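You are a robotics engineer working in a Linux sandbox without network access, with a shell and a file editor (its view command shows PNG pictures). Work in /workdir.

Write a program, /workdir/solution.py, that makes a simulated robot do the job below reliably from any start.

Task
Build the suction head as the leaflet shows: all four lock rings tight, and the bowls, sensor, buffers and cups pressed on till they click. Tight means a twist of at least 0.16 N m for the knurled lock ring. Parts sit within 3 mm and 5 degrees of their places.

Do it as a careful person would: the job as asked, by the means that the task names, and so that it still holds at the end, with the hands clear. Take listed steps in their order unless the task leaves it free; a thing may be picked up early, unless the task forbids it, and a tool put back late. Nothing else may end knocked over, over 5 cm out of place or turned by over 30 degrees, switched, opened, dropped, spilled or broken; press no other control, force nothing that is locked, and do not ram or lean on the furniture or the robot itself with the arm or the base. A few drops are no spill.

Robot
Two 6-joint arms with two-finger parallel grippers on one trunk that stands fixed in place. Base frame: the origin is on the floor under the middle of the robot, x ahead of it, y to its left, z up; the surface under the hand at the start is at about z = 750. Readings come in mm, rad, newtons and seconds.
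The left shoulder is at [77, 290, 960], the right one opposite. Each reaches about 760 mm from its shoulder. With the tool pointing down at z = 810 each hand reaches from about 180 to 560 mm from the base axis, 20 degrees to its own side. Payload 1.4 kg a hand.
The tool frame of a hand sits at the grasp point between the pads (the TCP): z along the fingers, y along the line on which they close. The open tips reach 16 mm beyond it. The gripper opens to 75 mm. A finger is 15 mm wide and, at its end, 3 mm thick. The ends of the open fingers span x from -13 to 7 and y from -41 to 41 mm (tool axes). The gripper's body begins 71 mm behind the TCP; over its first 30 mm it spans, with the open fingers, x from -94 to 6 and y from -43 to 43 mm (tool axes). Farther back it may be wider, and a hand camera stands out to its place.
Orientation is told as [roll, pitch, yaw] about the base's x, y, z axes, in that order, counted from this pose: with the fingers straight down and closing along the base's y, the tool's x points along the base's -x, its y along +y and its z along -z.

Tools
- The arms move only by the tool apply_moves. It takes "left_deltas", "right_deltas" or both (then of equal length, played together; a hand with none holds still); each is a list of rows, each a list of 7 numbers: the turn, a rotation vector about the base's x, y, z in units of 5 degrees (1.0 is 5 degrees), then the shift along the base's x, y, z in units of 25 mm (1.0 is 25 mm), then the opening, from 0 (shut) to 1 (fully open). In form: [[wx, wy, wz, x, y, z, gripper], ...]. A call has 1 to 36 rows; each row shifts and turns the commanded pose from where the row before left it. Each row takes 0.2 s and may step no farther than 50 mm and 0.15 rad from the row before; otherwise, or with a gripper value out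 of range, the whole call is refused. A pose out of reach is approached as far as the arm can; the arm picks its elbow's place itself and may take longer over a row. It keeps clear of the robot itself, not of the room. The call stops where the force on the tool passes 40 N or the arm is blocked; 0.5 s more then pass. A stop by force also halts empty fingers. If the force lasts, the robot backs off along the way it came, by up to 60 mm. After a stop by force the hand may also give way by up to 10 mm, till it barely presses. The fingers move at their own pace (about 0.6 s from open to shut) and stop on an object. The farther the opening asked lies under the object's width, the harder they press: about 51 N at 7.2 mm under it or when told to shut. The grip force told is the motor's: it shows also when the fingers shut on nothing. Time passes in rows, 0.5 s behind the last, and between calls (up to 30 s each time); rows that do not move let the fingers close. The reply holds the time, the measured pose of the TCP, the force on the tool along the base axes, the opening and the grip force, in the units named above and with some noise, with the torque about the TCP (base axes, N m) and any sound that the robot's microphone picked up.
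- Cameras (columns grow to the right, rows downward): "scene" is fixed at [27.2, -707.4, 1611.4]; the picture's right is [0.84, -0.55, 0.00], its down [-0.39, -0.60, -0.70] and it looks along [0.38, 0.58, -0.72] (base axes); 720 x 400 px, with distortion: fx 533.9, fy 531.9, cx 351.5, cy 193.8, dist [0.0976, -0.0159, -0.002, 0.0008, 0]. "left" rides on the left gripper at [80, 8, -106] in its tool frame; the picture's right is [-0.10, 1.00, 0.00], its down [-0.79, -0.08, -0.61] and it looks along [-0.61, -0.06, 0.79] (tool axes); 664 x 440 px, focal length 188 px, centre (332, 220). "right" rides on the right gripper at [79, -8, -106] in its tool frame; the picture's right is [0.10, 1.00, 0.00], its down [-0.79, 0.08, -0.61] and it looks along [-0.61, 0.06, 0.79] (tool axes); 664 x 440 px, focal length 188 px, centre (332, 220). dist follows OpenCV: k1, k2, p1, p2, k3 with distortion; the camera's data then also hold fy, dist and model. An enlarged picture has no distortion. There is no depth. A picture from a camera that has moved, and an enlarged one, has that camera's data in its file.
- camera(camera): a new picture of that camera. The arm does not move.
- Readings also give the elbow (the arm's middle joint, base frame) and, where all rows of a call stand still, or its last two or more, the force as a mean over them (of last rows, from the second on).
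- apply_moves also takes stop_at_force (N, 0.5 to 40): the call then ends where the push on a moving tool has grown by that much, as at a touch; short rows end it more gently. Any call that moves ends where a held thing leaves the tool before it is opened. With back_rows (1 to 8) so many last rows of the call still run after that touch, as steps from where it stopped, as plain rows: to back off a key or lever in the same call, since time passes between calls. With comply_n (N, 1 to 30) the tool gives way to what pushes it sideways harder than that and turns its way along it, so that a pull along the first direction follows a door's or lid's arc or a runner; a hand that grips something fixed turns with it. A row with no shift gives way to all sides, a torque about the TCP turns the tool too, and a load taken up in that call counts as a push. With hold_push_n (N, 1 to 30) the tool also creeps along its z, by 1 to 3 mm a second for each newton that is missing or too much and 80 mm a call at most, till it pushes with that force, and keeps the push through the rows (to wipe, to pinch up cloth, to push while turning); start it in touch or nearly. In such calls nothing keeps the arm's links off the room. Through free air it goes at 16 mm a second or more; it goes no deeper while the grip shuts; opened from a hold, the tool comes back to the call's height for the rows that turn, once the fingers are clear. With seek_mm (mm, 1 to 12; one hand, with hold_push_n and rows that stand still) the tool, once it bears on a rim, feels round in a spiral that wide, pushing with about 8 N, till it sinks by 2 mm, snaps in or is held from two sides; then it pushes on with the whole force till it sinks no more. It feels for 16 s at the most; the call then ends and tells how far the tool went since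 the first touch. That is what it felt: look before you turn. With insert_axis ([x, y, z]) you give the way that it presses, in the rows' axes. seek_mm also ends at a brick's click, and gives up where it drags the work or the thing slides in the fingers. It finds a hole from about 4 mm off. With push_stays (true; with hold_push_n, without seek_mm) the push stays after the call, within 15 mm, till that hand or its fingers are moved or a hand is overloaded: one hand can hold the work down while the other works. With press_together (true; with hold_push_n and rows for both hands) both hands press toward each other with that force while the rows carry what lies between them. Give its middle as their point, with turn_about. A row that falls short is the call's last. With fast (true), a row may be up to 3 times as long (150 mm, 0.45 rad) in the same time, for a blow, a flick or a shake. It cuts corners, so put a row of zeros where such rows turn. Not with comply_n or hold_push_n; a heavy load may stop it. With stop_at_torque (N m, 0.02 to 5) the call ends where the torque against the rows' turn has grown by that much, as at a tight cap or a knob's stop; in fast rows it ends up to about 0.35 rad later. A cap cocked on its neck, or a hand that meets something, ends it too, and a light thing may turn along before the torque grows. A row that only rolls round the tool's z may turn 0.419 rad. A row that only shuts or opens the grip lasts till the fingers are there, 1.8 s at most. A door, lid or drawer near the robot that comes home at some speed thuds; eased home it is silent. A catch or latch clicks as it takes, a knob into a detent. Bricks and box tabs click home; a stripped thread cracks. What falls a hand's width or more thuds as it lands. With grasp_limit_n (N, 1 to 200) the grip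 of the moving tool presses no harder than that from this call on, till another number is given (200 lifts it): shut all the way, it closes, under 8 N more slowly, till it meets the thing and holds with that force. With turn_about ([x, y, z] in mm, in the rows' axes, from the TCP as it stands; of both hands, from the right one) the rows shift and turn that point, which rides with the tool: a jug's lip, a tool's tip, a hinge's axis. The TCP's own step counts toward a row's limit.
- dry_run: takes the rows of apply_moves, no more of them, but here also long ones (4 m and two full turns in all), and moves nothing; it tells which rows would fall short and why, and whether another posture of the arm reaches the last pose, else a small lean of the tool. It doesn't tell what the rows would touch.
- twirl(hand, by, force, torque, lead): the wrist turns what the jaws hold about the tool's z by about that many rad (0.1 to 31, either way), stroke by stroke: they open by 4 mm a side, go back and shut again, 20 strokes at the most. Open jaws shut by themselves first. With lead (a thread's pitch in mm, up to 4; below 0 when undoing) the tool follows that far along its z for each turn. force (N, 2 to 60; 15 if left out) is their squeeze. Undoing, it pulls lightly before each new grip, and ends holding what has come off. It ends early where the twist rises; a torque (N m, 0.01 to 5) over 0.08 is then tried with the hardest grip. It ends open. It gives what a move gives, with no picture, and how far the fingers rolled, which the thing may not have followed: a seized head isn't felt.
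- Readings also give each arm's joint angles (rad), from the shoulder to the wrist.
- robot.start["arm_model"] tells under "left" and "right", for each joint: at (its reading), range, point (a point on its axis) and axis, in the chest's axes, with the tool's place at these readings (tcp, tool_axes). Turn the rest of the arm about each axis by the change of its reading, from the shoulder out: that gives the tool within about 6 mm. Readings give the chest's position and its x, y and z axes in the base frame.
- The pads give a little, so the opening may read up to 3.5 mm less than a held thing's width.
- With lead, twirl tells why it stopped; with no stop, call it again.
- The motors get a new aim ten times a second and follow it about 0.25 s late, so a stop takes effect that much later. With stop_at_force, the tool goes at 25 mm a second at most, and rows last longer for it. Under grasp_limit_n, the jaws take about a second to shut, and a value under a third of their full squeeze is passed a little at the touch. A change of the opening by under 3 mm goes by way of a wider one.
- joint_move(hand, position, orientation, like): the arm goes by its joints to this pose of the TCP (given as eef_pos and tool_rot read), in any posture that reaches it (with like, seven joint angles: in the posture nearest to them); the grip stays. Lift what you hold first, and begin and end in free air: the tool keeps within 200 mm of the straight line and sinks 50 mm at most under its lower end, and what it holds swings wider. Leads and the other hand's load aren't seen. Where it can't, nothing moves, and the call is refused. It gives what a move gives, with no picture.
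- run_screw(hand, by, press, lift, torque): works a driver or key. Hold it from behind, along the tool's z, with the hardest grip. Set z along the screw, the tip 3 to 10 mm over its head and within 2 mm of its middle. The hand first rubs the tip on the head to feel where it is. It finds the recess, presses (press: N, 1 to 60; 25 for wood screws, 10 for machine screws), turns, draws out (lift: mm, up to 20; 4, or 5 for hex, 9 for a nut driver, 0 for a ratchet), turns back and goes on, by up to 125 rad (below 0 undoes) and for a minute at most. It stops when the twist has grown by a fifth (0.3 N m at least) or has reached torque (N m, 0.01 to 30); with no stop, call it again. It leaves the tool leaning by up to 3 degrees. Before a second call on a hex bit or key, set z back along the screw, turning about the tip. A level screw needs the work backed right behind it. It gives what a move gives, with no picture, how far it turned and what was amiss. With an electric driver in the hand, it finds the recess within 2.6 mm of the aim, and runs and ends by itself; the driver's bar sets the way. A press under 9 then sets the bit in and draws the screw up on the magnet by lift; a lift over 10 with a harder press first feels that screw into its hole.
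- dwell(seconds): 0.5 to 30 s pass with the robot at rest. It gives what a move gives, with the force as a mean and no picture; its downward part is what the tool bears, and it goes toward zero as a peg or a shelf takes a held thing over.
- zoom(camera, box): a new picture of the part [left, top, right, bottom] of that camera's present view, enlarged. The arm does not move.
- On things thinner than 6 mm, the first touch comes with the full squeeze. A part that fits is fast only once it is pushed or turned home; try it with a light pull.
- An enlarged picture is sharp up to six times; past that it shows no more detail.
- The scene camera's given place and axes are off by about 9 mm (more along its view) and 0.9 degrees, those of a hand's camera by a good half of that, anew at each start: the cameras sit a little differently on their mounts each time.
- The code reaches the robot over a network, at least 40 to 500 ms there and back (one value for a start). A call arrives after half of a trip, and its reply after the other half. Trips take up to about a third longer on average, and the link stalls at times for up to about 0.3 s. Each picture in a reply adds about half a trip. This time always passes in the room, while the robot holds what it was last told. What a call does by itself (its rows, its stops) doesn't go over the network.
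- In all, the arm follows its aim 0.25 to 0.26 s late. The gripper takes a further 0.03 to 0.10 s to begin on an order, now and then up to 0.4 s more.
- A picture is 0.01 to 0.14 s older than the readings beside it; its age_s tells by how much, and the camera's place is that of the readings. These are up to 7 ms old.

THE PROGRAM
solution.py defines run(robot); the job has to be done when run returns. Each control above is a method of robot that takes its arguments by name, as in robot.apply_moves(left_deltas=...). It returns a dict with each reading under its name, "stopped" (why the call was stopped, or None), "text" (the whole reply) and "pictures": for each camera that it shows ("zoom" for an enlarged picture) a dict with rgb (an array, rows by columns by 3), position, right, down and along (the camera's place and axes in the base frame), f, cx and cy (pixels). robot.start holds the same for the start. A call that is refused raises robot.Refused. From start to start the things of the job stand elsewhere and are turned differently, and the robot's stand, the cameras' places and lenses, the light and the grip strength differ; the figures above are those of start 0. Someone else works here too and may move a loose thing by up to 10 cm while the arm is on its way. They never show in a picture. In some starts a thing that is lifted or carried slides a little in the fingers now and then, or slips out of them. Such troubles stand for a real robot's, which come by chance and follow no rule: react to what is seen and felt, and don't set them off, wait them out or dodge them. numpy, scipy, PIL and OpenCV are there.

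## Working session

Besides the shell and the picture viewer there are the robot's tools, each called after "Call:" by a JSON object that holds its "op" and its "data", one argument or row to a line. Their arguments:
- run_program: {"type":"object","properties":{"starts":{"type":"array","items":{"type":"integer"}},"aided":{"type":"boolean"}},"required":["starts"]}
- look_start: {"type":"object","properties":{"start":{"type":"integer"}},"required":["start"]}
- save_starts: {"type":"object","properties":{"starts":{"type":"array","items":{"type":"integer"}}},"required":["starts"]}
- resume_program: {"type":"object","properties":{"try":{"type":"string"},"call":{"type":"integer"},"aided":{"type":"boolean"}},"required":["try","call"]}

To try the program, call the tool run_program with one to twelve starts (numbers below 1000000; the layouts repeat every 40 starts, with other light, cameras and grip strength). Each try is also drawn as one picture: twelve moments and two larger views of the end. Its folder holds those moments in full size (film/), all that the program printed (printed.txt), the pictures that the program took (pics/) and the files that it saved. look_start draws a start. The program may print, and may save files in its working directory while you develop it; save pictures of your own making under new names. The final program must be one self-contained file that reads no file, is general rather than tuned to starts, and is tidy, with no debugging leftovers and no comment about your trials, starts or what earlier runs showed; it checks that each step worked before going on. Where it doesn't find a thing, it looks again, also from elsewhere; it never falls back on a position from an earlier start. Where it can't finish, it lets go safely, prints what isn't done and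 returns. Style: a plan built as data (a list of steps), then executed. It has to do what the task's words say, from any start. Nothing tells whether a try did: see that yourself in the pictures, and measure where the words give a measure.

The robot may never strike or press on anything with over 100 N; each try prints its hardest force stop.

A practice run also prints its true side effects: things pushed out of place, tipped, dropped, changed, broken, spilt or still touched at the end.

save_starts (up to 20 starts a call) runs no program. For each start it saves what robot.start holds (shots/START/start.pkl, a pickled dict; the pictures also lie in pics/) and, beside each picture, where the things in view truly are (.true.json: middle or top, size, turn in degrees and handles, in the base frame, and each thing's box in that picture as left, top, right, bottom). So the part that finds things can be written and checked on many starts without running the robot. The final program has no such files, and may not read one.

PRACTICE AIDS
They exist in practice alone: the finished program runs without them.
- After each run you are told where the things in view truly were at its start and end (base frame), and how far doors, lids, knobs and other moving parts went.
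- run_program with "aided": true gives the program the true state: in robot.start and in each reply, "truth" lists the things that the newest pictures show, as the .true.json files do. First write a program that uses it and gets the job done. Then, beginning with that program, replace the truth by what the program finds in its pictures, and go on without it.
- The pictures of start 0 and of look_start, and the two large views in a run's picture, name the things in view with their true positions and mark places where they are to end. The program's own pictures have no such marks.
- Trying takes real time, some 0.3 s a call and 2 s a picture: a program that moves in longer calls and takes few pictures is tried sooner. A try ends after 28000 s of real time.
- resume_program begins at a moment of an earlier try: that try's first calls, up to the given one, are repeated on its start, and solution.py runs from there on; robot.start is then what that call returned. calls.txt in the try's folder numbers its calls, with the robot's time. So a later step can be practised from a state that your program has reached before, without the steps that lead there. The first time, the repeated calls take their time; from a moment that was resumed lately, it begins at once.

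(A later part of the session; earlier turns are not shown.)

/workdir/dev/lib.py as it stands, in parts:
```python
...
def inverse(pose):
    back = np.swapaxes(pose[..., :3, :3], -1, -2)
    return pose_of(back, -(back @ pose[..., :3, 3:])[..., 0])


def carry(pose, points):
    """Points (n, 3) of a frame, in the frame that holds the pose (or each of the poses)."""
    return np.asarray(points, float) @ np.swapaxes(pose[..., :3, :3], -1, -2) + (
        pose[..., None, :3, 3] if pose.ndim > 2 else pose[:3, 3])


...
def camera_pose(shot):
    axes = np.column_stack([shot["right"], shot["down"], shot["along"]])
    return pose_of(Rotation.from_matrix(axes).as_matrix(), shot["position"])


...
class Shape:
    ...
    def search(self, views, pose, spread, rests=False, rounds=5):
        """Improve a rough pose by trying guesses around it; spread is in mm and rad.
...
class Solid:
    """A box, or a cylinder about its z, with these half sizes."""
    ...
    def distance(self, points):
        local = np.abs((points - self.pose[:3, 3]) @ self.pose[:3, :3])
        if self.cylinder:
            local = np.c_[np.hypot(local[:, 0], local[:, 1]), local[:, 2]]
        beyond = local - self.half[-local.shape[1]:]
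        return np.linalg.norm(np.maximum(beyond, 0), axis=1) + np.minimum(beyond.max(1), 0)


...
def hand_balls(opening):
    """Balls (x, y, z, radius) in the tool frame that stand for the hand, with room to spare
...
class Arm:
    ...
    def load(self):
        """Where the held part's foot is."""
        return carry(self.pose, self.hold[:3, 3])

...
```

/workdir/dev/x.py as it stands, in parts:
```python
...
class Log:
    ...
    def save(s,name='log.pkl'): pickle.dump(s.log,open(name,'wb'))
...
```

View /workdir/tmp/a.png

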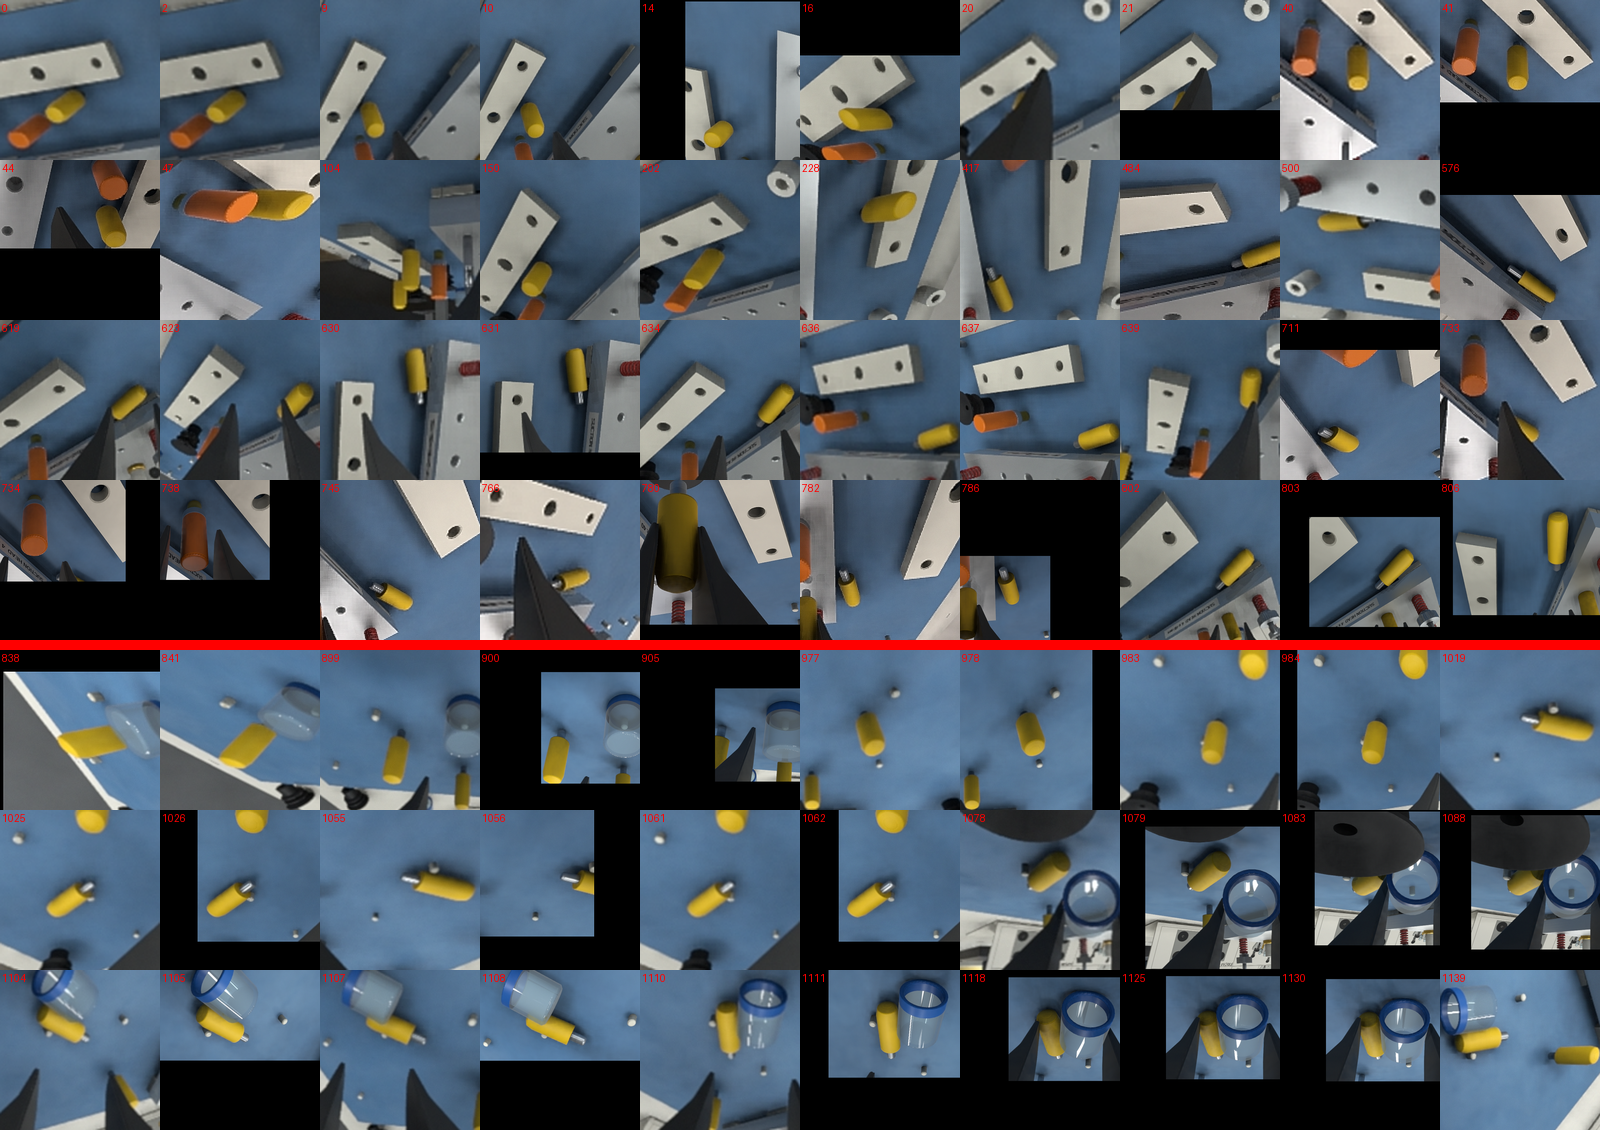

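```bash
cd /workdir && cat > dev/near.py <<'E'
import sys,glob,os,re,json
import numpy as np
sys.path.insert(0,'/workdir'); import final_028 as S
run=sys.argv[1]; p=np.array(list(map(float,sys.argv[2:5]))); a,b=int(sys.argv[5]),int(sys.argv[6])
num=lambda f:int(re.search(r'(\d+)_',os.path.basename(f)).group(1))
M={'left':S.camera_pose(dict(position=[80,8,-106],right=[-.10,1,0],down=[-.79,-.08,-.61],along=[-.61,-.06,.79])),'right':S.camera_pose(dict(position=[79,-8,-106],right=[.10,1,0],down=[-.79,.08,-.61],along=[-.61,.06,.79]))}
hand='left'
rod=S.Solid.rod(p*[1,1,0]+[0,0,762],S.Z,9,56)
for f in sorted(glob.glob(f'/workdir/runs/{run}/pics/*.json'),key=num):
    if 'left' in f: hand='left'
    if 'right' in f: hand='right'
    if not a<=num(f)<=b or 'scene' in f: continue
    T=S.camera_pose(json.load(open(f)))@S.inverse(M[hand]); B=S.hand_balls(36)
    d=rod.distance(S.carry(T,B[:,:3]))-B[:,3]; k=np.argmin(d)
    print(os.path.basename(f)[:-5],hand[0],T[:3,3].round(),'z',T[:3,2].round(2),'gap %.0f'%d[k],B[k].round())
E
python dev/near.py 030_start37 328 28 790 226 420 | cut -c1-110; python dev/near.py 030_start33 492 -354 790 980 1020
```

```text
226_zoom l [481.  92. 875.] z [ 0.2  -0.08 -0.98] gap 145 [  7. -22.  12.   0.]
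228_left l [486.  98. 883.] z [ 0.05 -0.   -1.  ] gap 150 [ 7. 21. 16.  0.]
290_zoom l [487.  98. 863.] z [ 0.05 -0.   -1.  ] gap 147 [ 7. 21. 16.  0.]
292_left l [307. 311. 850.] z [ 0.29  0.45 -0.85] gap 168 [  88.    0. -120.   27.]
293_zoom l [307. 311. 850.] z [ 0.29  0.45 -0.85] gap 168 [  88.    0. -120.   27.]
297_zoom l [307. 311. 790.] z [ 0.28  0.45 -0.85] gap 149 [  88.    0. -120.   27.]
302_zoom l [310. 312. 852.] z [ 0.28  0.45 -0.85] gap 168 [  88.    0. -120.   27.]
304_left l [478. -99. 900.] z [ 0.39 -0.36 -0.84] gap 118 [  88.    0. -120.   27.]
305_zoom l [478. -99. 900.] z [ 0.39 -0.36 -0.84] gap 118 [  88.    0. -120.   27.]
309_zoom l [ 476. -101.  884.] z [ 0.39 -0.36 -0.85] gap 103 [  88.    0. -120.   27.]
317_zoom l [ 478. -100.  885.] z [ 0.4  -0.36 -0.84] gap 104 [  88.    0. -120.   27.]
322_right r [486. -93. 884.] z [-0.15  0.11 -0.98] gap 174 [-52.  18. -27.   2.]
382_zoom r [485. -93. 862.] z [-0.15  0.11 -0.98] gap 160 [-71.  18. -46.   3.]
384_right r [217. -23. 837.] z [-0.    0.36 -0.93] gap 87 [-23. -24.   2.   0.]
385_zoom r [217. -23. 837.] z [-0.    0.36 -0.93] gap 87 [-23. -24.   2.   0.]
390_left l [217. -35. 847.] z [-0.03 -0.7  -0.71] gap 84 [  7.  38. -46.   3.]
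391_zoom l [217. -35. 846.] z [-0.03 -0.7  -0.71] gap 83 [  7.  38. -46.   3.]
393_left l [228. -38. 852.] z [-0.06 -0.38 -0.92] gap 63 [-71.  18. -46.   3.]
394_zoom l [228. -38. 852.] z [-0.06 -0.38 -0.92] gap 63 [-71.  18. -46.   3.]
398_zoom l [227. -38. 781.] z [-0.05 -0.37 -0.93] gap 10 [-81.  -6. -86.  20.]
401_zoom l [314. -37. 852.] z [-0.04 -0.37 -0.93] gap 30 [-35.  26. -10.   0.]
404_left l [397.  89. 894.] z [ 0.34  0.37 -0.86] gap 72 [-61. -35. -36.   2.]
405_zoom l [397.  89. 893.] z [ 0.34  0.37 -0.86] gap 72 [-61. -35. -36.   2.]
407_zoom l [396.  89. 879.] z [ 0.34  0.37 -0.86] gap 58 [-61. -35. -36.   2.]
415_zoom l [396.  90. 881.] z [ 0.34  0.38 -0.86] gap 59 [-61. -35. -36.   2.]
417_left l [411.  98. 886.] z [ 0.05 -0.01 -1.  ] gap 95 [ 7. 21. 16.  0.]
980_right r [ 576. -340.  907.] z [ 0.37 -0.11 -0.92] gap 105 [  7. -18.  16.   0.]
981_zoom r [ 576. -340.  907.] z [ 0.37 -0.11 -0.92] gap 105 [  7. -18.  16.   0.]
983_right r [ 575. -332.  905.] z [ 0.19 -0.28 -0.94] gap 89 [ -9. -21.  16.   0.]
984_zoom r [ 575. -332.  905.] z [ 0.19 -0.28 -0.94] gap 89 [ -9. -21.  16.   0.]
987_right r [ 651. -339.  839.] z [ 0.53  0.3  -0.8 ] gap 95 [  7.  41. -58.   4.]
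988_zoom r [ 651. -339.  839.] z [ 0.53  0.3  -0.8 ] gap 95 [  7.  41. -58.   4.]
990_right r [ 658. -355.  840.] z [ 0.42 -0.41 -0.81] gap 106 [  7. -41. -58.   4.]
991_zoom r [ 658. -355.  840.] z [ 0.42 -0.41 -0.81] gap 106 [  7. -41. -58.   4.]
993_right r [ 675. -350.  847.] z [ 0.7  -0.07 -0.71] gap 33 [  88.    0. -120.   27.]
994_zoom r [ 675. -350.  846.] z [ 0.7  -0.07 -0.71] gap 33 [  88.    0. -120.   27.]
1000_zoom r [ 671. -356.  782.] z [ 0.68 -0.08 -0.73] gap -2 [  88.    0. -120.   27.]
1006_zoom r [ 669. -355.  781.] z [ 0.68 -0.07 -0.73] gap -4 [  88.    0. -120.   27.]
1012_zoom r [ 669. -354.  780.] z [ 0.67 -0.05 -0.74] gap -4 [  88.    0. -120.   27.]
1019_right r [ 599. -377.  906.] z [ 0.36  0.26 -0.9 ] gap 107 [-9. 21. 16.  0.]
1020_zoom r [ 599. -377.  906.] z [ 0.36  0.26 -0.9 ] gap 107 [-9. 21. 16.  0.]
```

```bash
cd /workdir && python dev/watch.py 030_start35 548 -430 777 1000 1700 20 b; python - <<'E'
from PIL import Image, ImageDraw
W=Image.new('RGB',(1600,706+330))
for i,n in enumerate(['304_left','322_right','384_right','390_left','393_left','404_left']):
    im=Image.open(f'runs/030_start37/pics/{n}.png').convert('RGB'); im.thumbnail((533,353)); ImageDraw.Draw(im).text((4,4),n,fill=(255,0,0)); W.paste(im,((i%3)*533,(i//3)*353))
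W.paste(Image.open('tmp/b.png'),(0,710))
W.save('/workdir/tmp/a.png')
E
sed -n 548,752p final_028.py
```

```text
106
# ---------------------------------------------------------------- the parts' shapes

class Shape:
    """A body of revolution, in a frame that has its origin in the middle of its foot.

    The profile runs in (radius, height) from the foot up the outside; creases are those of its
    circles that show as edges; lying is its tilt when it has fallen over; its colour begins at bare.
    """

    CELL = 0.1
    MARKS = 48

    def __init__(self, colour, profile, creases, lying=90, bare=-1):
        self.colour, self.lying, self.bare = colour, lying * DEG, bare
        self.profile = np.array([(0, 0), *profile, (0, profile[-1][1])], float)
        self.creases = np.array(creases, float)
        self.radius, self.length = self.profile.max(0)
        self.middle = self.length / 2 * Z
        self.section = np.zeros((int(self.length / self.CELL) + 12, int(self.radius / self.CELL) + 12), np.uint8)
        cv2.fillPoly(self.section, [np.round(self.profile / self.CELL + [0, 5]).astype(np.int32)], 1)
        self.section = cv2.erode(self.section, np.ones((5, 5), np.uint8))
        corners = cv2.convexHull(self.profile.astype(np.float32))[:, 0]
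        self.hull = np.concatenate([arc_points((0, 0, z), r, 16, np.pi / 16)[0] for r, z in corners if r])
        self.sketches = {}

    def placed(self, centres, axes):
        """The poses that have these middles and axes."""
        return pose_of(frame_along(axes), centres - axes * self.length / 2)

    def hides(self, points, eye):
        """Whether the body stands between each point and the eye, all in its own frame."""
        steps = np.arange(0.7, self.length + self.radius, 1.0)[:, None]
        march = points[:, None] + unit(eye - points)[:, None] * steps
        rows = np.clip(march[..., 2] / self.CELL + 5.5, 0, self.section.shape[0] - 1)
        columns = np.clip(np.hypot(march[..., 0], march[..., 1]) / self.CELL, 0, self.section.shape[1] - 1)
        return self.section[rows.astype(int), columns.astype(int)].any(1)

    def outline(self, eye, spacing):
        """Points and tangents of the edges that show from an eye in the body's own frame."""
        pieces = [arc_points((0, 0, z), r, int(2 * np.pi * r / spacing) + 4) for r, z in self.creases]
        away, facing = np.hypot(eye[0], eye[1]), np.arctan2(eye[1], eye[0])
        for (r0, z0), (r1, z1) in zip(self.profile, self.profile[1:]):
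            if z1 - z0 < 2:
                continue
            cosine = (r0 + (r1 - r0) / (z1 - z0) * (eye[2] - z0)) / max(away, 1e-6)
            if abs(cosine) < 0.95:
                for out in level(facing + np.array([-1, 1]) * np.arccos(cosine)):
                    count = int((z1 - z0) / spacing) + 1
                    pieces.append(line_points(r0 * out + z0 * Z, r1 * out + z1 * Z, count, 0.5 / count))
        points, tangents = joined(pieces)
        shown = ~self.hides(points, eye)
        return points[shown], tangents[shown]

    def sketch(self, slant, distance):
        """Marks on the outline for an eye on the body's x side, measured from its middle: their
        points and tangents, and the way out of the silhouette for those that lie on it."""
        key = (round(slant / (3 * DEG)), round(np.log(distance) * 3))
        if key not in self.sketches:
            eye = self.middle + np.exp(key[1] / 3) * (turn(key[0] * 3 * DEG * Y) @ Z)
            points, tangents = self.outline(eye, 1.0)
            rays = unit(points - eye)
            normals = unit(np.cross(tangents, rays))
            misses = [~self.hides(points + side * normals + self.length * rays * 0.7, eye)
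                      & ~self.hides(points + side * normals, eye) for side in (1.5, -1.5)]
            outward = normals * ((1.0 * misses[0] - misses[1]) * (points[:, 2] > self.bare))[:, None]
            kept = np.arange(len(points)) if self.colour != "red" else np.flatnonzero(outward.any(1))
            kept = kept[np.linspace(0, len(kept) - 1, self.MARKS).astype(int)]
            self.sketches[key] = np.array([points[kept] - self.middle, tangents[kept], outward[kept]])
        return self.sketches[key]

    def score(self, views, centres, axes):
        """How well the views bear out guesses: several middles (axes, middles, 3) for each axis."""
        total = weights = whole = 0
        anchors = centres.mean(1)
        for view in views:
            maps = view.maps(anchors.mean(0))
            sight = view.eye - anchors
            slants, distances = angle_between(unit(sight), axes), np.linalg.norm(sight, axis=1)
            sketches = np.array([self.sketch(*seen) for seen in zip(slants, distances)])
            points, tangents, outward = np.swapaxes(sketches, 0, 1) @ np.swapaxes(frame_toward(axes, sight), 1, 2)
            points = points + anchors[:, None]
            pixels = view.project(points)
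            along = view.project(points + 0.1 * tangents) - pixels
            across = np.round(np.arctan2(along[..., 0], -along[..., 1]) * 8 / np.pi).astype(np.int32) % 8
            out = (view.project(points + 2.2 * outward) - pixels).astype(np.float32)[:, None]
            moves = (view.project(centres) - view.project(anchors)[:, None]).astype(np.float32)
            marks = pixels.astype(np.float32)[:, None] + moves[:, :, None]
            cells = maps.cells(marks)
            clear = ~(crosses_box(points, view.eye, PLATE) | crosses_box(points, view.eye, BAR))
            shown = maps.open.ravel()[cells] & clear[:, None]
            rim = shown & outward.any(-1)[:, None]
            colour = maps.colour(self.colour).ravel()
            edges = (maps.near.ravel()[cells * 8 + across[:, None]] * shown).sum(-1) / 255
            inside, outside = ((colour[maps.cells(marks + side * out)] * rim).sum(-1) / (rim.sum(-1) + 0.5)
                               for side in (-1, 1))
            count = shown.sum(-1)
            if self.colour in ("pale", "cool"):
                fit = edges * (0.5 + 0.5 * inside)
            else:
                share = 0.6 if self.colour == "red" else 0.3
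                fit = (1 - share) * edges * (0.15 + 0.85 * inside) + share * count * (inside - outside)
            sharpness = min(view.scale_at(anchors.mean(0)), 3.0)
            total, weights = total + sharpness * fit, weights + sharpness * count
            whole += sharpness * self.MARKS / 2
        return total / np.maximum(weights + 8, max(whole, 45))

    def lying_axes(self, count):
        return np.cos(self.lying) * Z + np.sin(self.lying) * level(np.arange(count) * 2 * np.pi / count)

    def resting_score(self, views, centres, axes):
        """The guesses set on the ground, and their scores, less a handicap where they need something to lean on."""
        centres = self.resting(centres, axes)
        off = np.abs(angle_between(axes, Z)[:, None] - [0, self.lying, np.pi]).min(1)
        return centres, self.score(views, centres, axes) - 0.08 * ramp(off, 0.1, 0.4)[:, None]

    def search(self, views, pose, spread, rests=False, rounds=5):
        """Improve a rough pose by trying guesses around it; spread is in mm and rad.
        With rests, the guesses lie on the ground.  Gives the best pose and its score."""
        generator = np.random.default_rng(0)
        centre, axis = carry(pose, self.middle), pose[:3, 2]
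        for narrow in 0.62 ** np.arange(rounds):
            tips = generator.standard_normal((24 if spread[1] else 1, 3)) * spread[1] * narrow
            shifts = generator.standard_normal((len(tips), 100 if spread[1] else 400, 3)) * spread[0] * narrow
            tips[0] = shifts[0, 0] = 0
            axes, centres = unit(axis + tips), centre + shifts
            centres, scores = self.resting_score(views, centres, axes) if rests else (
                centres, self.score(views, centres, axes))
            best = np.unravel_index(np.argmax(scores), scores.shape)
            centre, axis = centres[best], axes[best[0]]
        return self.placed(centre, axis), scores[best]

    def slipped(self, view, pose, tool, leans):
        """The pose to which the body has slid or swung between the pads, or leant toward one of
        them by one of these degrees, if the view clearly shows one."""
        tips = np.array([(swing, lean) for swing in range(-30, 31, 3) for lean in leans], float)
        turns = turn(tips * DEG @ [tool[:3, 1], unit(np.cross(tool[:3, 1], pose[:3, 2]))])
        pad, slides = carry(tool, 10 * Z), np.arange(-12, 12.1, 0.5)
        across = unit(np.cross(tool[:3, 1], pad - view.eye))
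        axes = turns @ pose[:3, 2]
        centres = (pad + turns @ (carry(pose, self.middle) - pad))[:, None] + slides[:, None] * across
        unlikely = (np.minimum(0.04 * np.hypot(tips[:, :1], tips[:, 1:]), 0.27)
                    + 0.1 * (np.abs(slides) > 1.5) + 0.004 * np.abs(slides))
        scores = self.score([view], centres, axes) - unlikely
        best = np.unravel_index(np.argmax(scores), scores.shape)
        return self.placed(centres[best], axes[best[0]]) if unlikely[best] > 0.1 else None

    def resting(self, centres, axes):
        """These middles (axes, middles, 3), at the height where the body touches the ground."""
        hull = (self.hull - self.middle) @ np.swapaxes(frame_toward(axes, Z + 1e-3 * X), 1, 2)
        lifts = ground_height(centres[:, :, None, :2] + hull[:, None, :, :2]) - hull[:, None, :, 2]
        return np.concatenate([centres[..., :2], lifts.max(-1)[..., None]], -1)

    def fit(self, views, pose, spread, expected=None, depth=5.0):
        """Fit a pose to the edges in the views; spread is the covariance of the expected pose.

        Each view may be off a little across its sight and by depth along it, for a body's
        size tells its distance poorly.
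        """
        expected = pose if expected is None else expected
        sights = [unit(pose[:3, 3] - view.eye) for view in views]
        doubts = [0.12 * np.eye(3) + depth ** 2 * np.outer(way, way) for way in sights]
        prior = np.linalg.inv(block_diag(spread, *doubts))
        images, slack = [self.picture_of(view, pose) for view in views], np.zeros((len(views), 3))
        for reach in (1.4, 0.8, 0.5):
            rows = []
            for view, image, shift, own in zip(views, images, slack, np.eye(len(views))):
                seen = shifted(pose, shift)
                points, tangents = self.outline(carry(inverse(seen), view.eye), 1.2)
                points, tangents = carry(seen, points), tangents @ seen[:3, :3].T
                pixel = 1 / view.scale_at(seen[:3, 3])
                offsets, strength, pull = view.edges(points, tangents, max(reach / pixel, 2), image)
                rows.append((np.c_[pull, np.cross(points - seen[:3, 3], pull), np.kron(own, pull)] * pixel,
                             offsets * pixel, ramp(strength, 0.4, 2.0)))
            slopes, offsets, trust = joined(rows)
            scale = max(0.15, reach / 4)
            step = robust_solve(slopes, offsets, trust / (2 * scale) ** 2, scale, prior,
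                                np.r_[step_between(pose, expected), -slack.ravel()])[0]
            pose, slack = nudged(pose, step[:6]), slack + step[6:].reshape(-1, 3)
        return pose

    def picture_of(self, view, pose):
        """The image whose edges are the body's: for a spring, its red with the gaps closed."""
        if self.colour != "red":
            return view.image
        size = 2 * int(2.5 * view.scale_at(pose[:3, 3])) + 1
        brush = cv2.getStructuringElement(cv2.MORPH_ELLIPSE, (size, size))
        closed = cv2.morphologyEx((100 * colour_map(view.image, "red")).astype(np.uint8), cv2.MORPH_CLOSE, brush)
        return cv2.GaussianBlur(closed.astype(np.float32), (0, 0), 1.0)


SHAPES = {
    "spring": Shape("red", [(6, 0), (7.15, 1.2), (7.15, 24.8), (6, 26)], [(7.0, 1.2), (7.1, 24.8)]),
    "ring": Shape("cool", [(8, 0), (8, 3.5), (12.9, 3.5), (12.9, 15)],
                  [(8, 0), (12.7, 3.5), (12.7, 15), (4.3, 15), (4.3, 0)]),
    "filter": Shape("pale", [(9.4, 0), (10, 0.6), (10, 23.4), (9.4, 24)],
                    [(10, 0.6), (10, 23.4), (4.4, 23), (4.4, 1), (9.4, 24), (9.4, 0)]),
    "bowl": Shape("cool", [(16.5, 0), (16.5, 35), (14.5, 37)], [(16.5, 0), (16.5, 6), (16.3, 35.5)]),
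    "sensor": Shape("orange", [(4.9, 0), (5.9, 1), (5.9, 14), (9, 14), (9, 59), (8, 60)],
                    [(5.6, 0.4), (9, 14), (9, 20), (8.8, 59.4)], bare=21),
    "buffer": Shape("yellow", [(3.2, 0), (4, 0.8), (4, 14), (9, 14), (9, 47), (7.4, 54.3), (4, 56)],
                    [(3.7, 0.3), (9, 14), (7.4, 54.3)], bare=13.9),
    "cup": Shape("dark", [(10, 0), (10, 14.5), (15.5, 18.5), (11, 22), (16.5, 26), (11.5, 29.5), (20, 35), (20, 36)],
                 [(10, 0), (15.5, 18.5), (16.5, 26), (20, 35.6)], 75),
}
# ---------------------------------------------------------------- where an arm is
```

View /workdir/tmp/a.png

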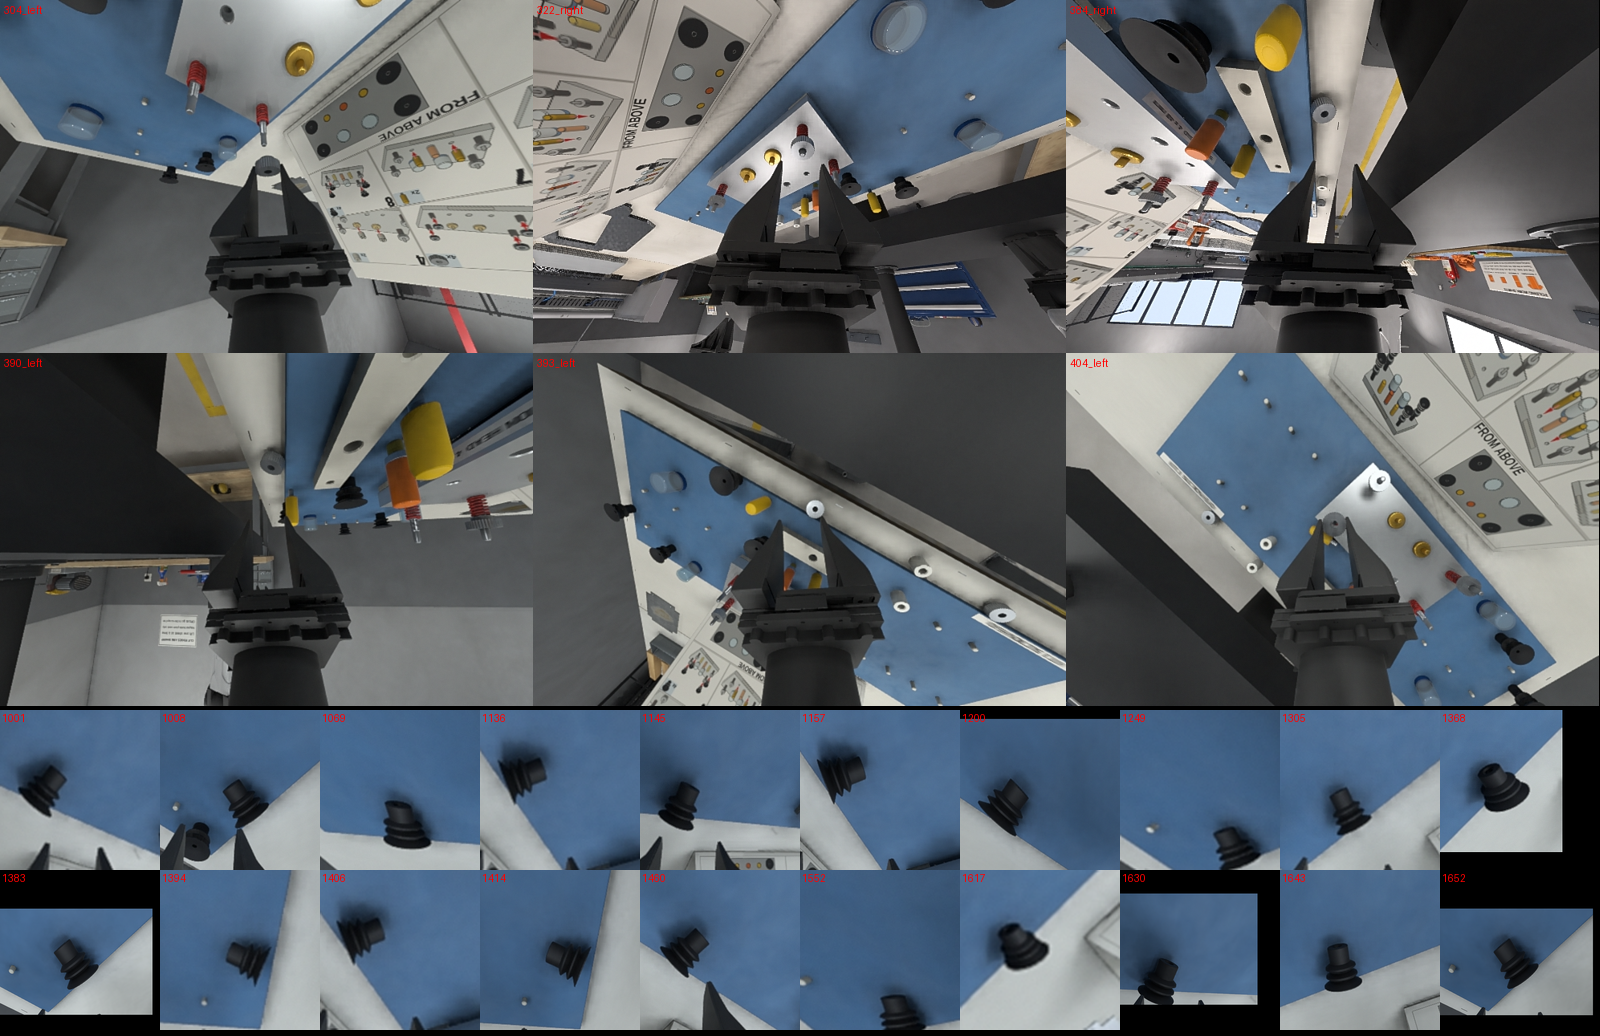

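```bash
cd /workdir && sed -n 886,964p final_028.py; sed -n 1043,1170p final_028.py; ls dev src; cat dev/ed.py dev/build.py; ls runs/030_start35/pics/*.png | sed 's#.*pics/##;s#.png##' | sort -n | awk -F_ '$1>1120 && $1<1200' | tr '\n' ' '
```

```text
    def rough_joints(self, poses):
        return self.chain.solve(inverse(self.base) @ poses) - self.state[self.OFFSET]

    def camera(self, joints, sides):
        """Move the filter to a posture.  Gives the camera's expected pose and how it depends on the state."""
        keep = np.r_[np.ones(30), np.full(6, self.fade(joints))]
        self.state, self.spread, self.anchor = self.state * keep, self.spread * np.outer(keep, keep), joints
        self.spread[self.REST, self.REST] += (1 - keep[-1] ** 2) * self.UNMODELLED
        base, tool = self.base, self.tool(joints, sides)
        torques = self.chain.torques(*self.chain.forward(joints))
        _, points, axes = self.chain.forward(joints + self.errors(joints, sides))
        points, axes = carry(base, points), axes @ base[:3, :3].T
        pose = tool @ self.mount
        by_joint = np.r_[np.cross(axes, pose[:3, 3] - points).T, axes.T]
        by_foot, by_rest = np.eye(6), np.eye(6)
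        by_foot[:3, 3:] = np.cross(np.eye(3), pose[:3, 3] - points[0]).T
        by_rest[:3, 3:] = np.cross(np.eye(3), pose[:3, 3] - tool[:3, 3]).T
        by_mount = np.kron(np.eye(2), tool[:3, :3])
        return pose, np.c_[by_foot, by_joint, by_joint * torques, by_joint * sides, by_mount, by_rest]

    def learn(self, slopes, noise, step, information):
        """Take in a fit that moved a quantity by step; slopes ties it to the state."""
        total = slopes @ self.spread @ slopes.T + noise
        shared = self.spread @ slopes.T
        gained = np.linalg.solve(np.eye(len(step)) + information @ total, information)
        self.state = self.state + shared @ np.linalg.solve(total, step)
        self.spread = self.spread - shared @ gained @ shared.T
        self.spread = (self.spread + self.spread.T) / 2 + np.diag(np.diag(self.spread)) * 1e-5

    def find_fingers(self, view, opening):
        """Learn the camera's place on the hand from a view of the fingers, and tell if they were found."""
        expected, outline = self.mount, finger_outline(opening)
        spread, noise = self.spread[self.MOUNT, self.MOUNT], np.diag([0.4, 0.3, 0.5] + [0.003] * 3) ** 2
        view.pose = expected
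        align_by_edges(view, spread + noise, *outline)
        information, share = align_to_outline(view, expected, spread + noise, [7, 5, 3, 3], lambda eye: outline)
        if share > 0.6:
            self.learn(np.eye(36)[self.MOUNT], noise, step_between(expected, view.pose), information)
        return share > 0.6

    def locate(self, view, joints, sides):
        """Set a view's pose by the fixture's edges in it, learn from it, and tell if they were found."""
        expected, slopes = self.camera(joints, sides)
        spread = slopes @ self.spread @ slopes.T + self.WOBBLE
        across = np.c_[np.eye(3) / 200, np.cross(np.eye(3), expected[:3, 2]).T]
        doubt = np.sqrt(np.linalg.eigvalsh(across @ spread @ across.T)[-1])
        view.pose = expected
        if doubt > 0.05:
            align_by_blue(view, spread)
        elif view.shows(view.project(fixture_outline(view.eye)[0])).sum() < 25:
            return False
        begin, best = view.pose, (0, expected)
        for searching in (False, True):
            view.pose = begin
            if searching:
                align_by_edges(view, self.DOUBT + spread * min(1, (0.02 / doubt) ** 2), *fixture_outline(view.eye))
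            reaches = [reach for reach in (10, 7) if reach < 2.5 * doubt * view.f and not searching]
            share = align_to_outline(view, expected, spread + self.DOUBT, reaches + [4.5, 3, 2.5])[1]
            best = max(best, (share - 0.05 * searching, view.pose), key=lambda pair: pair[0])
            if share > 0.8:
                break
        for loosen in (0 * self.DOUBT, self.DOUBT):
            view.pose, total = best[1], spread + slopes[:, self.REST] @ loosen @ slopes[:, self.REST].T
            information, share = align_to_outline(view, expected, total, [2.5, 2])
            step = step_between(expected, view.pose)
            surprise = step @ np.linalg.solve(total, step)
            if best[0] < 0.7 or (share > best[0] - 0.12 and surprise < 60):
                break
        if share < 0.55 or surprise > 200 * share ** 3:
            view.pose = expected
            return False
        self.spread[self.REST, self.REST] += loosen
        self.learn(slopes, self.WOBBLE, step, information)
        return True


# ---------------------------------------------------------------- keeping clear

@dataclass(eq=False)
class Part:
    kind: str
    pose: np.ndarray
    plain: bool = False  # its pose is known well enough to grip it
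    fitted: bool = False  # it is in its place on the plate
    failures: int = 0

    @property
    def shape(self):
        return SHAPES[self.kind]

    @property
    def middle(self):
        return carry(self.pose, self.shape.middle)

    @property
    def axis(self):
        return self.pose[:3, 2]

    @property
    def hull(self):
        return carry(self.pose, self.shape.hull)

    @property
    def solid(self):
        return Solid.rod(self.pose[:3, 3], self.axis, self.shape.radius, self.shape.length)

    def hide_in(self, views):
        for view in views:
            view.hide(self.hull, int(0.8 * view.scale_at(self.middle)) + 1)

    def score(self, views):
        return self.shape.score(views, self.middle[None, None], self.axis[None])[0, 0]

    def overlaps(self, other):
        return other.solid.distance(self.middle[None])[0] < 0.6 * self.shape.radius


def views_of(views, point, most=4):
    """The views that show a point best."""
    probes = point + np.array([(x, y, 0) for x in (-14, 0, 14) for y in (-14, 0, 14)])
    worth = [view.shows(view.project(probes)).mean() * min(view.scale_at(point), 3) for view in views]
    return [views[index] for index in np.argsort(worth)[::-1][:most] if worth[index] > 0.15]


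def busy_patches(views, low, high, leaflet):
    """The middles of the patches of ground where the views show edges that nothing explains,
    the busiest first, and how busy they are."""
    x, y = np.meshgrid(*(np.arange(a + PATCH / 2, b, PATCH) for a, b in zip(low, high)))
    points = np.c_[x.ravel(), y.ravel(), np.zeros(x.size)]
    points[:, 2] = ground_height(points) + 10
    points = points[leaflet.distance(points) > 6]
    total, count = np.zeros(len(points)), np.zeros(len(points))
    for view in views:
        ahead = view.on_level(view.size / 2, 0)
        maps = view.maps(ahead)
        scale = view.scale_at(ahead) / maps.shrink
        ridges = (np.maximum(maps.ridges - 0.3, 0) + 0.3 * maps.colour("red")) * maps.open
        marks, tangents = fixture_outline(view.eye)
        lines = view.project(marks[:, None] + tangents[:, None] * [[-6], [6]]) / maps.shrink
        cv2.polylines(ridges, list(lines[(lines > -1e3).all((1, 2))].astype(np.int32)), False, 0, 4)
        sheet = view.project(leaflet.corners[:4]) / maps.shrink
        if (sheet > -1e3).all():
            cv2.fillConvexPoly(ridges, cv2.convexHull(sheet.astype(np.int32)), 0)
        cells = maps.cells(view.project(points))
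        ridges, shown = (cv2.GaussianBlur(image, (0, 0), 9 * scale).ravel()[cells] * view.within(view.project(points))
                         for image in (ridges, maps.open.astype(np.float32)))
        total += np.sqrt(ridges * scale * shown)
        count += shown
    busy = total / (count + 0.4)
    order = np.argsort(-busy)
    return points[order], busy[order]


def best_guess(views, shape, patch, axes, steps):
    """The best of a grid of resting poses in a patch, and its score."""
    grid = (np.arange(steps) + 0.5) * PATCH / steps - PATCH / 2
    centres = patch + np.array([(x, y, 0) for x in grid for y in grid])
    centres, scores = shape.resting_score(views, np.tile(centres, (len(axes), 1, 1)), axes)
    best = np.unravel_index(np.argmax(scores), scores.shape)
    return shape.placed(centres[best], axes[best[0]]), scores[best]


def all_axes(count):
    """Directions spread evenly over the sphere."""
    heights = 1 - (2 * np.arange(count) + 1) / count
    return level(2.39996 * np.arange(count)) * np.sqrt(1 - heights ** 2)[:, None] + heights[:, None] * Z


def find_parts(views, wanted, known, refuted, leaflet, area, eager):
    """Find up to so many parts of each kind in an area, besides the known ones and those refuted
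    twice: first those that stand, then, where edges are left over, those that lean or lie.
    Grey parts that lie are easily mistaken, so only an eager search takes faint ones."""
    wanted, found = dict(wanted), []
    for part in known:
        part.hide_in(views)
    for steps, tilt, hidden in ((10, 0, post_solids()), (8, 12 * DEG, [Solid.box(LABEL)])):
        for view in views:
            for solid in hidden:
                view.hide(solid.corners, 1)
        kinds = [kind for kind in wanted if wanted[kind]]
        most = 200 // max(len(kinds), 2) if tilt else 200
        patches, busy = busy_patches(views, *area, leaflet) if kinds else ([], np.zeros(0))
        patches = [(patch, views_of(views, patch)) for patch in patches[:min(most, (busy > 0.06).sum())]]
        guesses = []
        for kind in kinds:
            shape = SHAPES[kind]
            axes = np.r_[all_axes(100), shape.lying_axes(30)] if tilt else Z[None]
            rough = [(*best_guess(seen, shape, patch, axes, steps), seen) for patch, seen in patches if seen]
            for pose, score, seen in sorted(rough, key=lambda guess: -guess[1])[:3 * wanted[kind] + 2]:
                if score > 0.2:
                    pose, score = shape.search(seen, pose, (2.0, tilt), True, 4)
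                    grey = shape.colour in ("pale", "cool") and not eager
                    doubt = max(0.15 * (len(seen) < 2), (0.03 + 0.1 * grey) * (tilt > 0))
                    guesses.append((score - doubt, doubt, Part(kind, pose), seen))
        for score, doubt, part, seen in sorted(guesses, key=lambda guess: -guess[0]):
            doubt += 0.12 * (sum(other.kind == part.kind for other in known + found) >= COUNTS[part.kind])
            if (wanted[part.kind] and not any(part.overlaps(other) for other in known + found)
                    and sum(part.kind == other.kind and part.overlaps(other) for other in refuted) < 2
                    and leaflet.distance(part.hull).min() > -10 and part.score(seen) > SURE + doubt):
                wanted[part.kind] -= 1
                part.plain = score > 0.68 and not tilt and on_open_mat(part.middle)
                found.append(part)
                part.hide_in(views)
    return found


dev:
__pycache__
ba.py
ba2.py
both.py
bs.py
bs2.py
bs3.py
build.py
cm.py
common.py
cov.py
crop.py
cupt.py
deck.py
dep.py
devlog.py
dk.py
dk2.py
drift.py
dry.py
dry2.py
e.py
e1.py
e2.py
e3.py
e4.py
e5.py
e_dry.py
ed.py
edge.py
fake.py
findt.py
fing.py
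fing2.py
fits.py
fr1.py
full.py
gf.py
hl.py
holdt.py
hts.py
jl.py
jr.py
kin1.py
kin2.py
lab.py
leaf.py
lib.py
lie.py
ms.py
msgs.py
mt.py
near.py
noise.py
noise2.py
noise3.py
old_arm.py
ov.py
p.py
p1.py
p10.py
p11.py
p2.py
p3.py
p4.py
p5.py
p6.py
p7.py
p8.py
p9.py
pins.py
plant.py
prof.py
rec.py
rect.py
replay.py
rl.py
rt.py
rv.py
sc.py
sh.py
sheet.py
st.py
stiff.py
sv.py
sw.py
t1.py
t2.py
t3.py
t4.py
ticks.py
txt.py
watch.py
where.py
x.py

src:
a_head.py
b_model.py
c_view.py
c_xshape.py
d_chain.py
e_room.py
e_search.py
f_arm.py
g_bench.py
h_grasp.py
i_hands.py
j_plan.py
def sub(path, *pairs):
    path='/workdir/'+path; s=open(path).read()
    for a,b in zip(pairs[::2],pairs[1::2]):
        assert s.count(a)==1,(path,a,s.count(a))
        s=s.replace(a,b)
    open(path,'w').write(s)
def cut(path, start, end, new=''):
    path='/workdir/'+path; s=open(path).read(); assert s.count(start)==1,(start,s.count(start))
    i=s.index(start); j=s.index(end,i) if end else len(s)
    open(path,'w').write(s[:i]+new+s[j:])
"""build.py [tail.py]: join the sources into solution.py; with a tail, a development run"""
import sys,glob,re
src=''.join(open(f).read() for f in sorted(glob.glob('/workdir/src/[a-z]_*.py')))
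open('/workdir/dev/lib.py','w').write(src+'\ndef dev_view(*a): pass\ndef dev_part(*a): pass\n')
if len(sys.argv)>1:
    out=src+open('/workdir/dev/devlog.py').read()+open(sys.argv[1]).read()
else:
    out=''.join(l for l in src.splitlines(True) if not l.rstrip().endswith('# DEV')).rstrip()+'\n'
open('/workdir/solution.py','w').write(out)
1124_zoom 1126_right 1127_zoom 1129_right 1130_zoom 1136_right 1137_zoom 1139_right 1140_zoom 1142_right 1143_zoom 1145_right 1146_zoom 1149_right 1150_zoom 1156_right 1157_zoom 1159_right 1160_zoom 1162_right 1163_zoom 1167_left 1168_zoom 1170_left 1171_zoom 1173_left 1174_zoom 1176_left 1177_zoom 1179_left 1180_zoom 1182_left 1183_zoom 1185_left 1186_zoom 1188_left 1189_zoom 1193_right 1194_zoom 1196_right 1197_zoom 1199_right 
```

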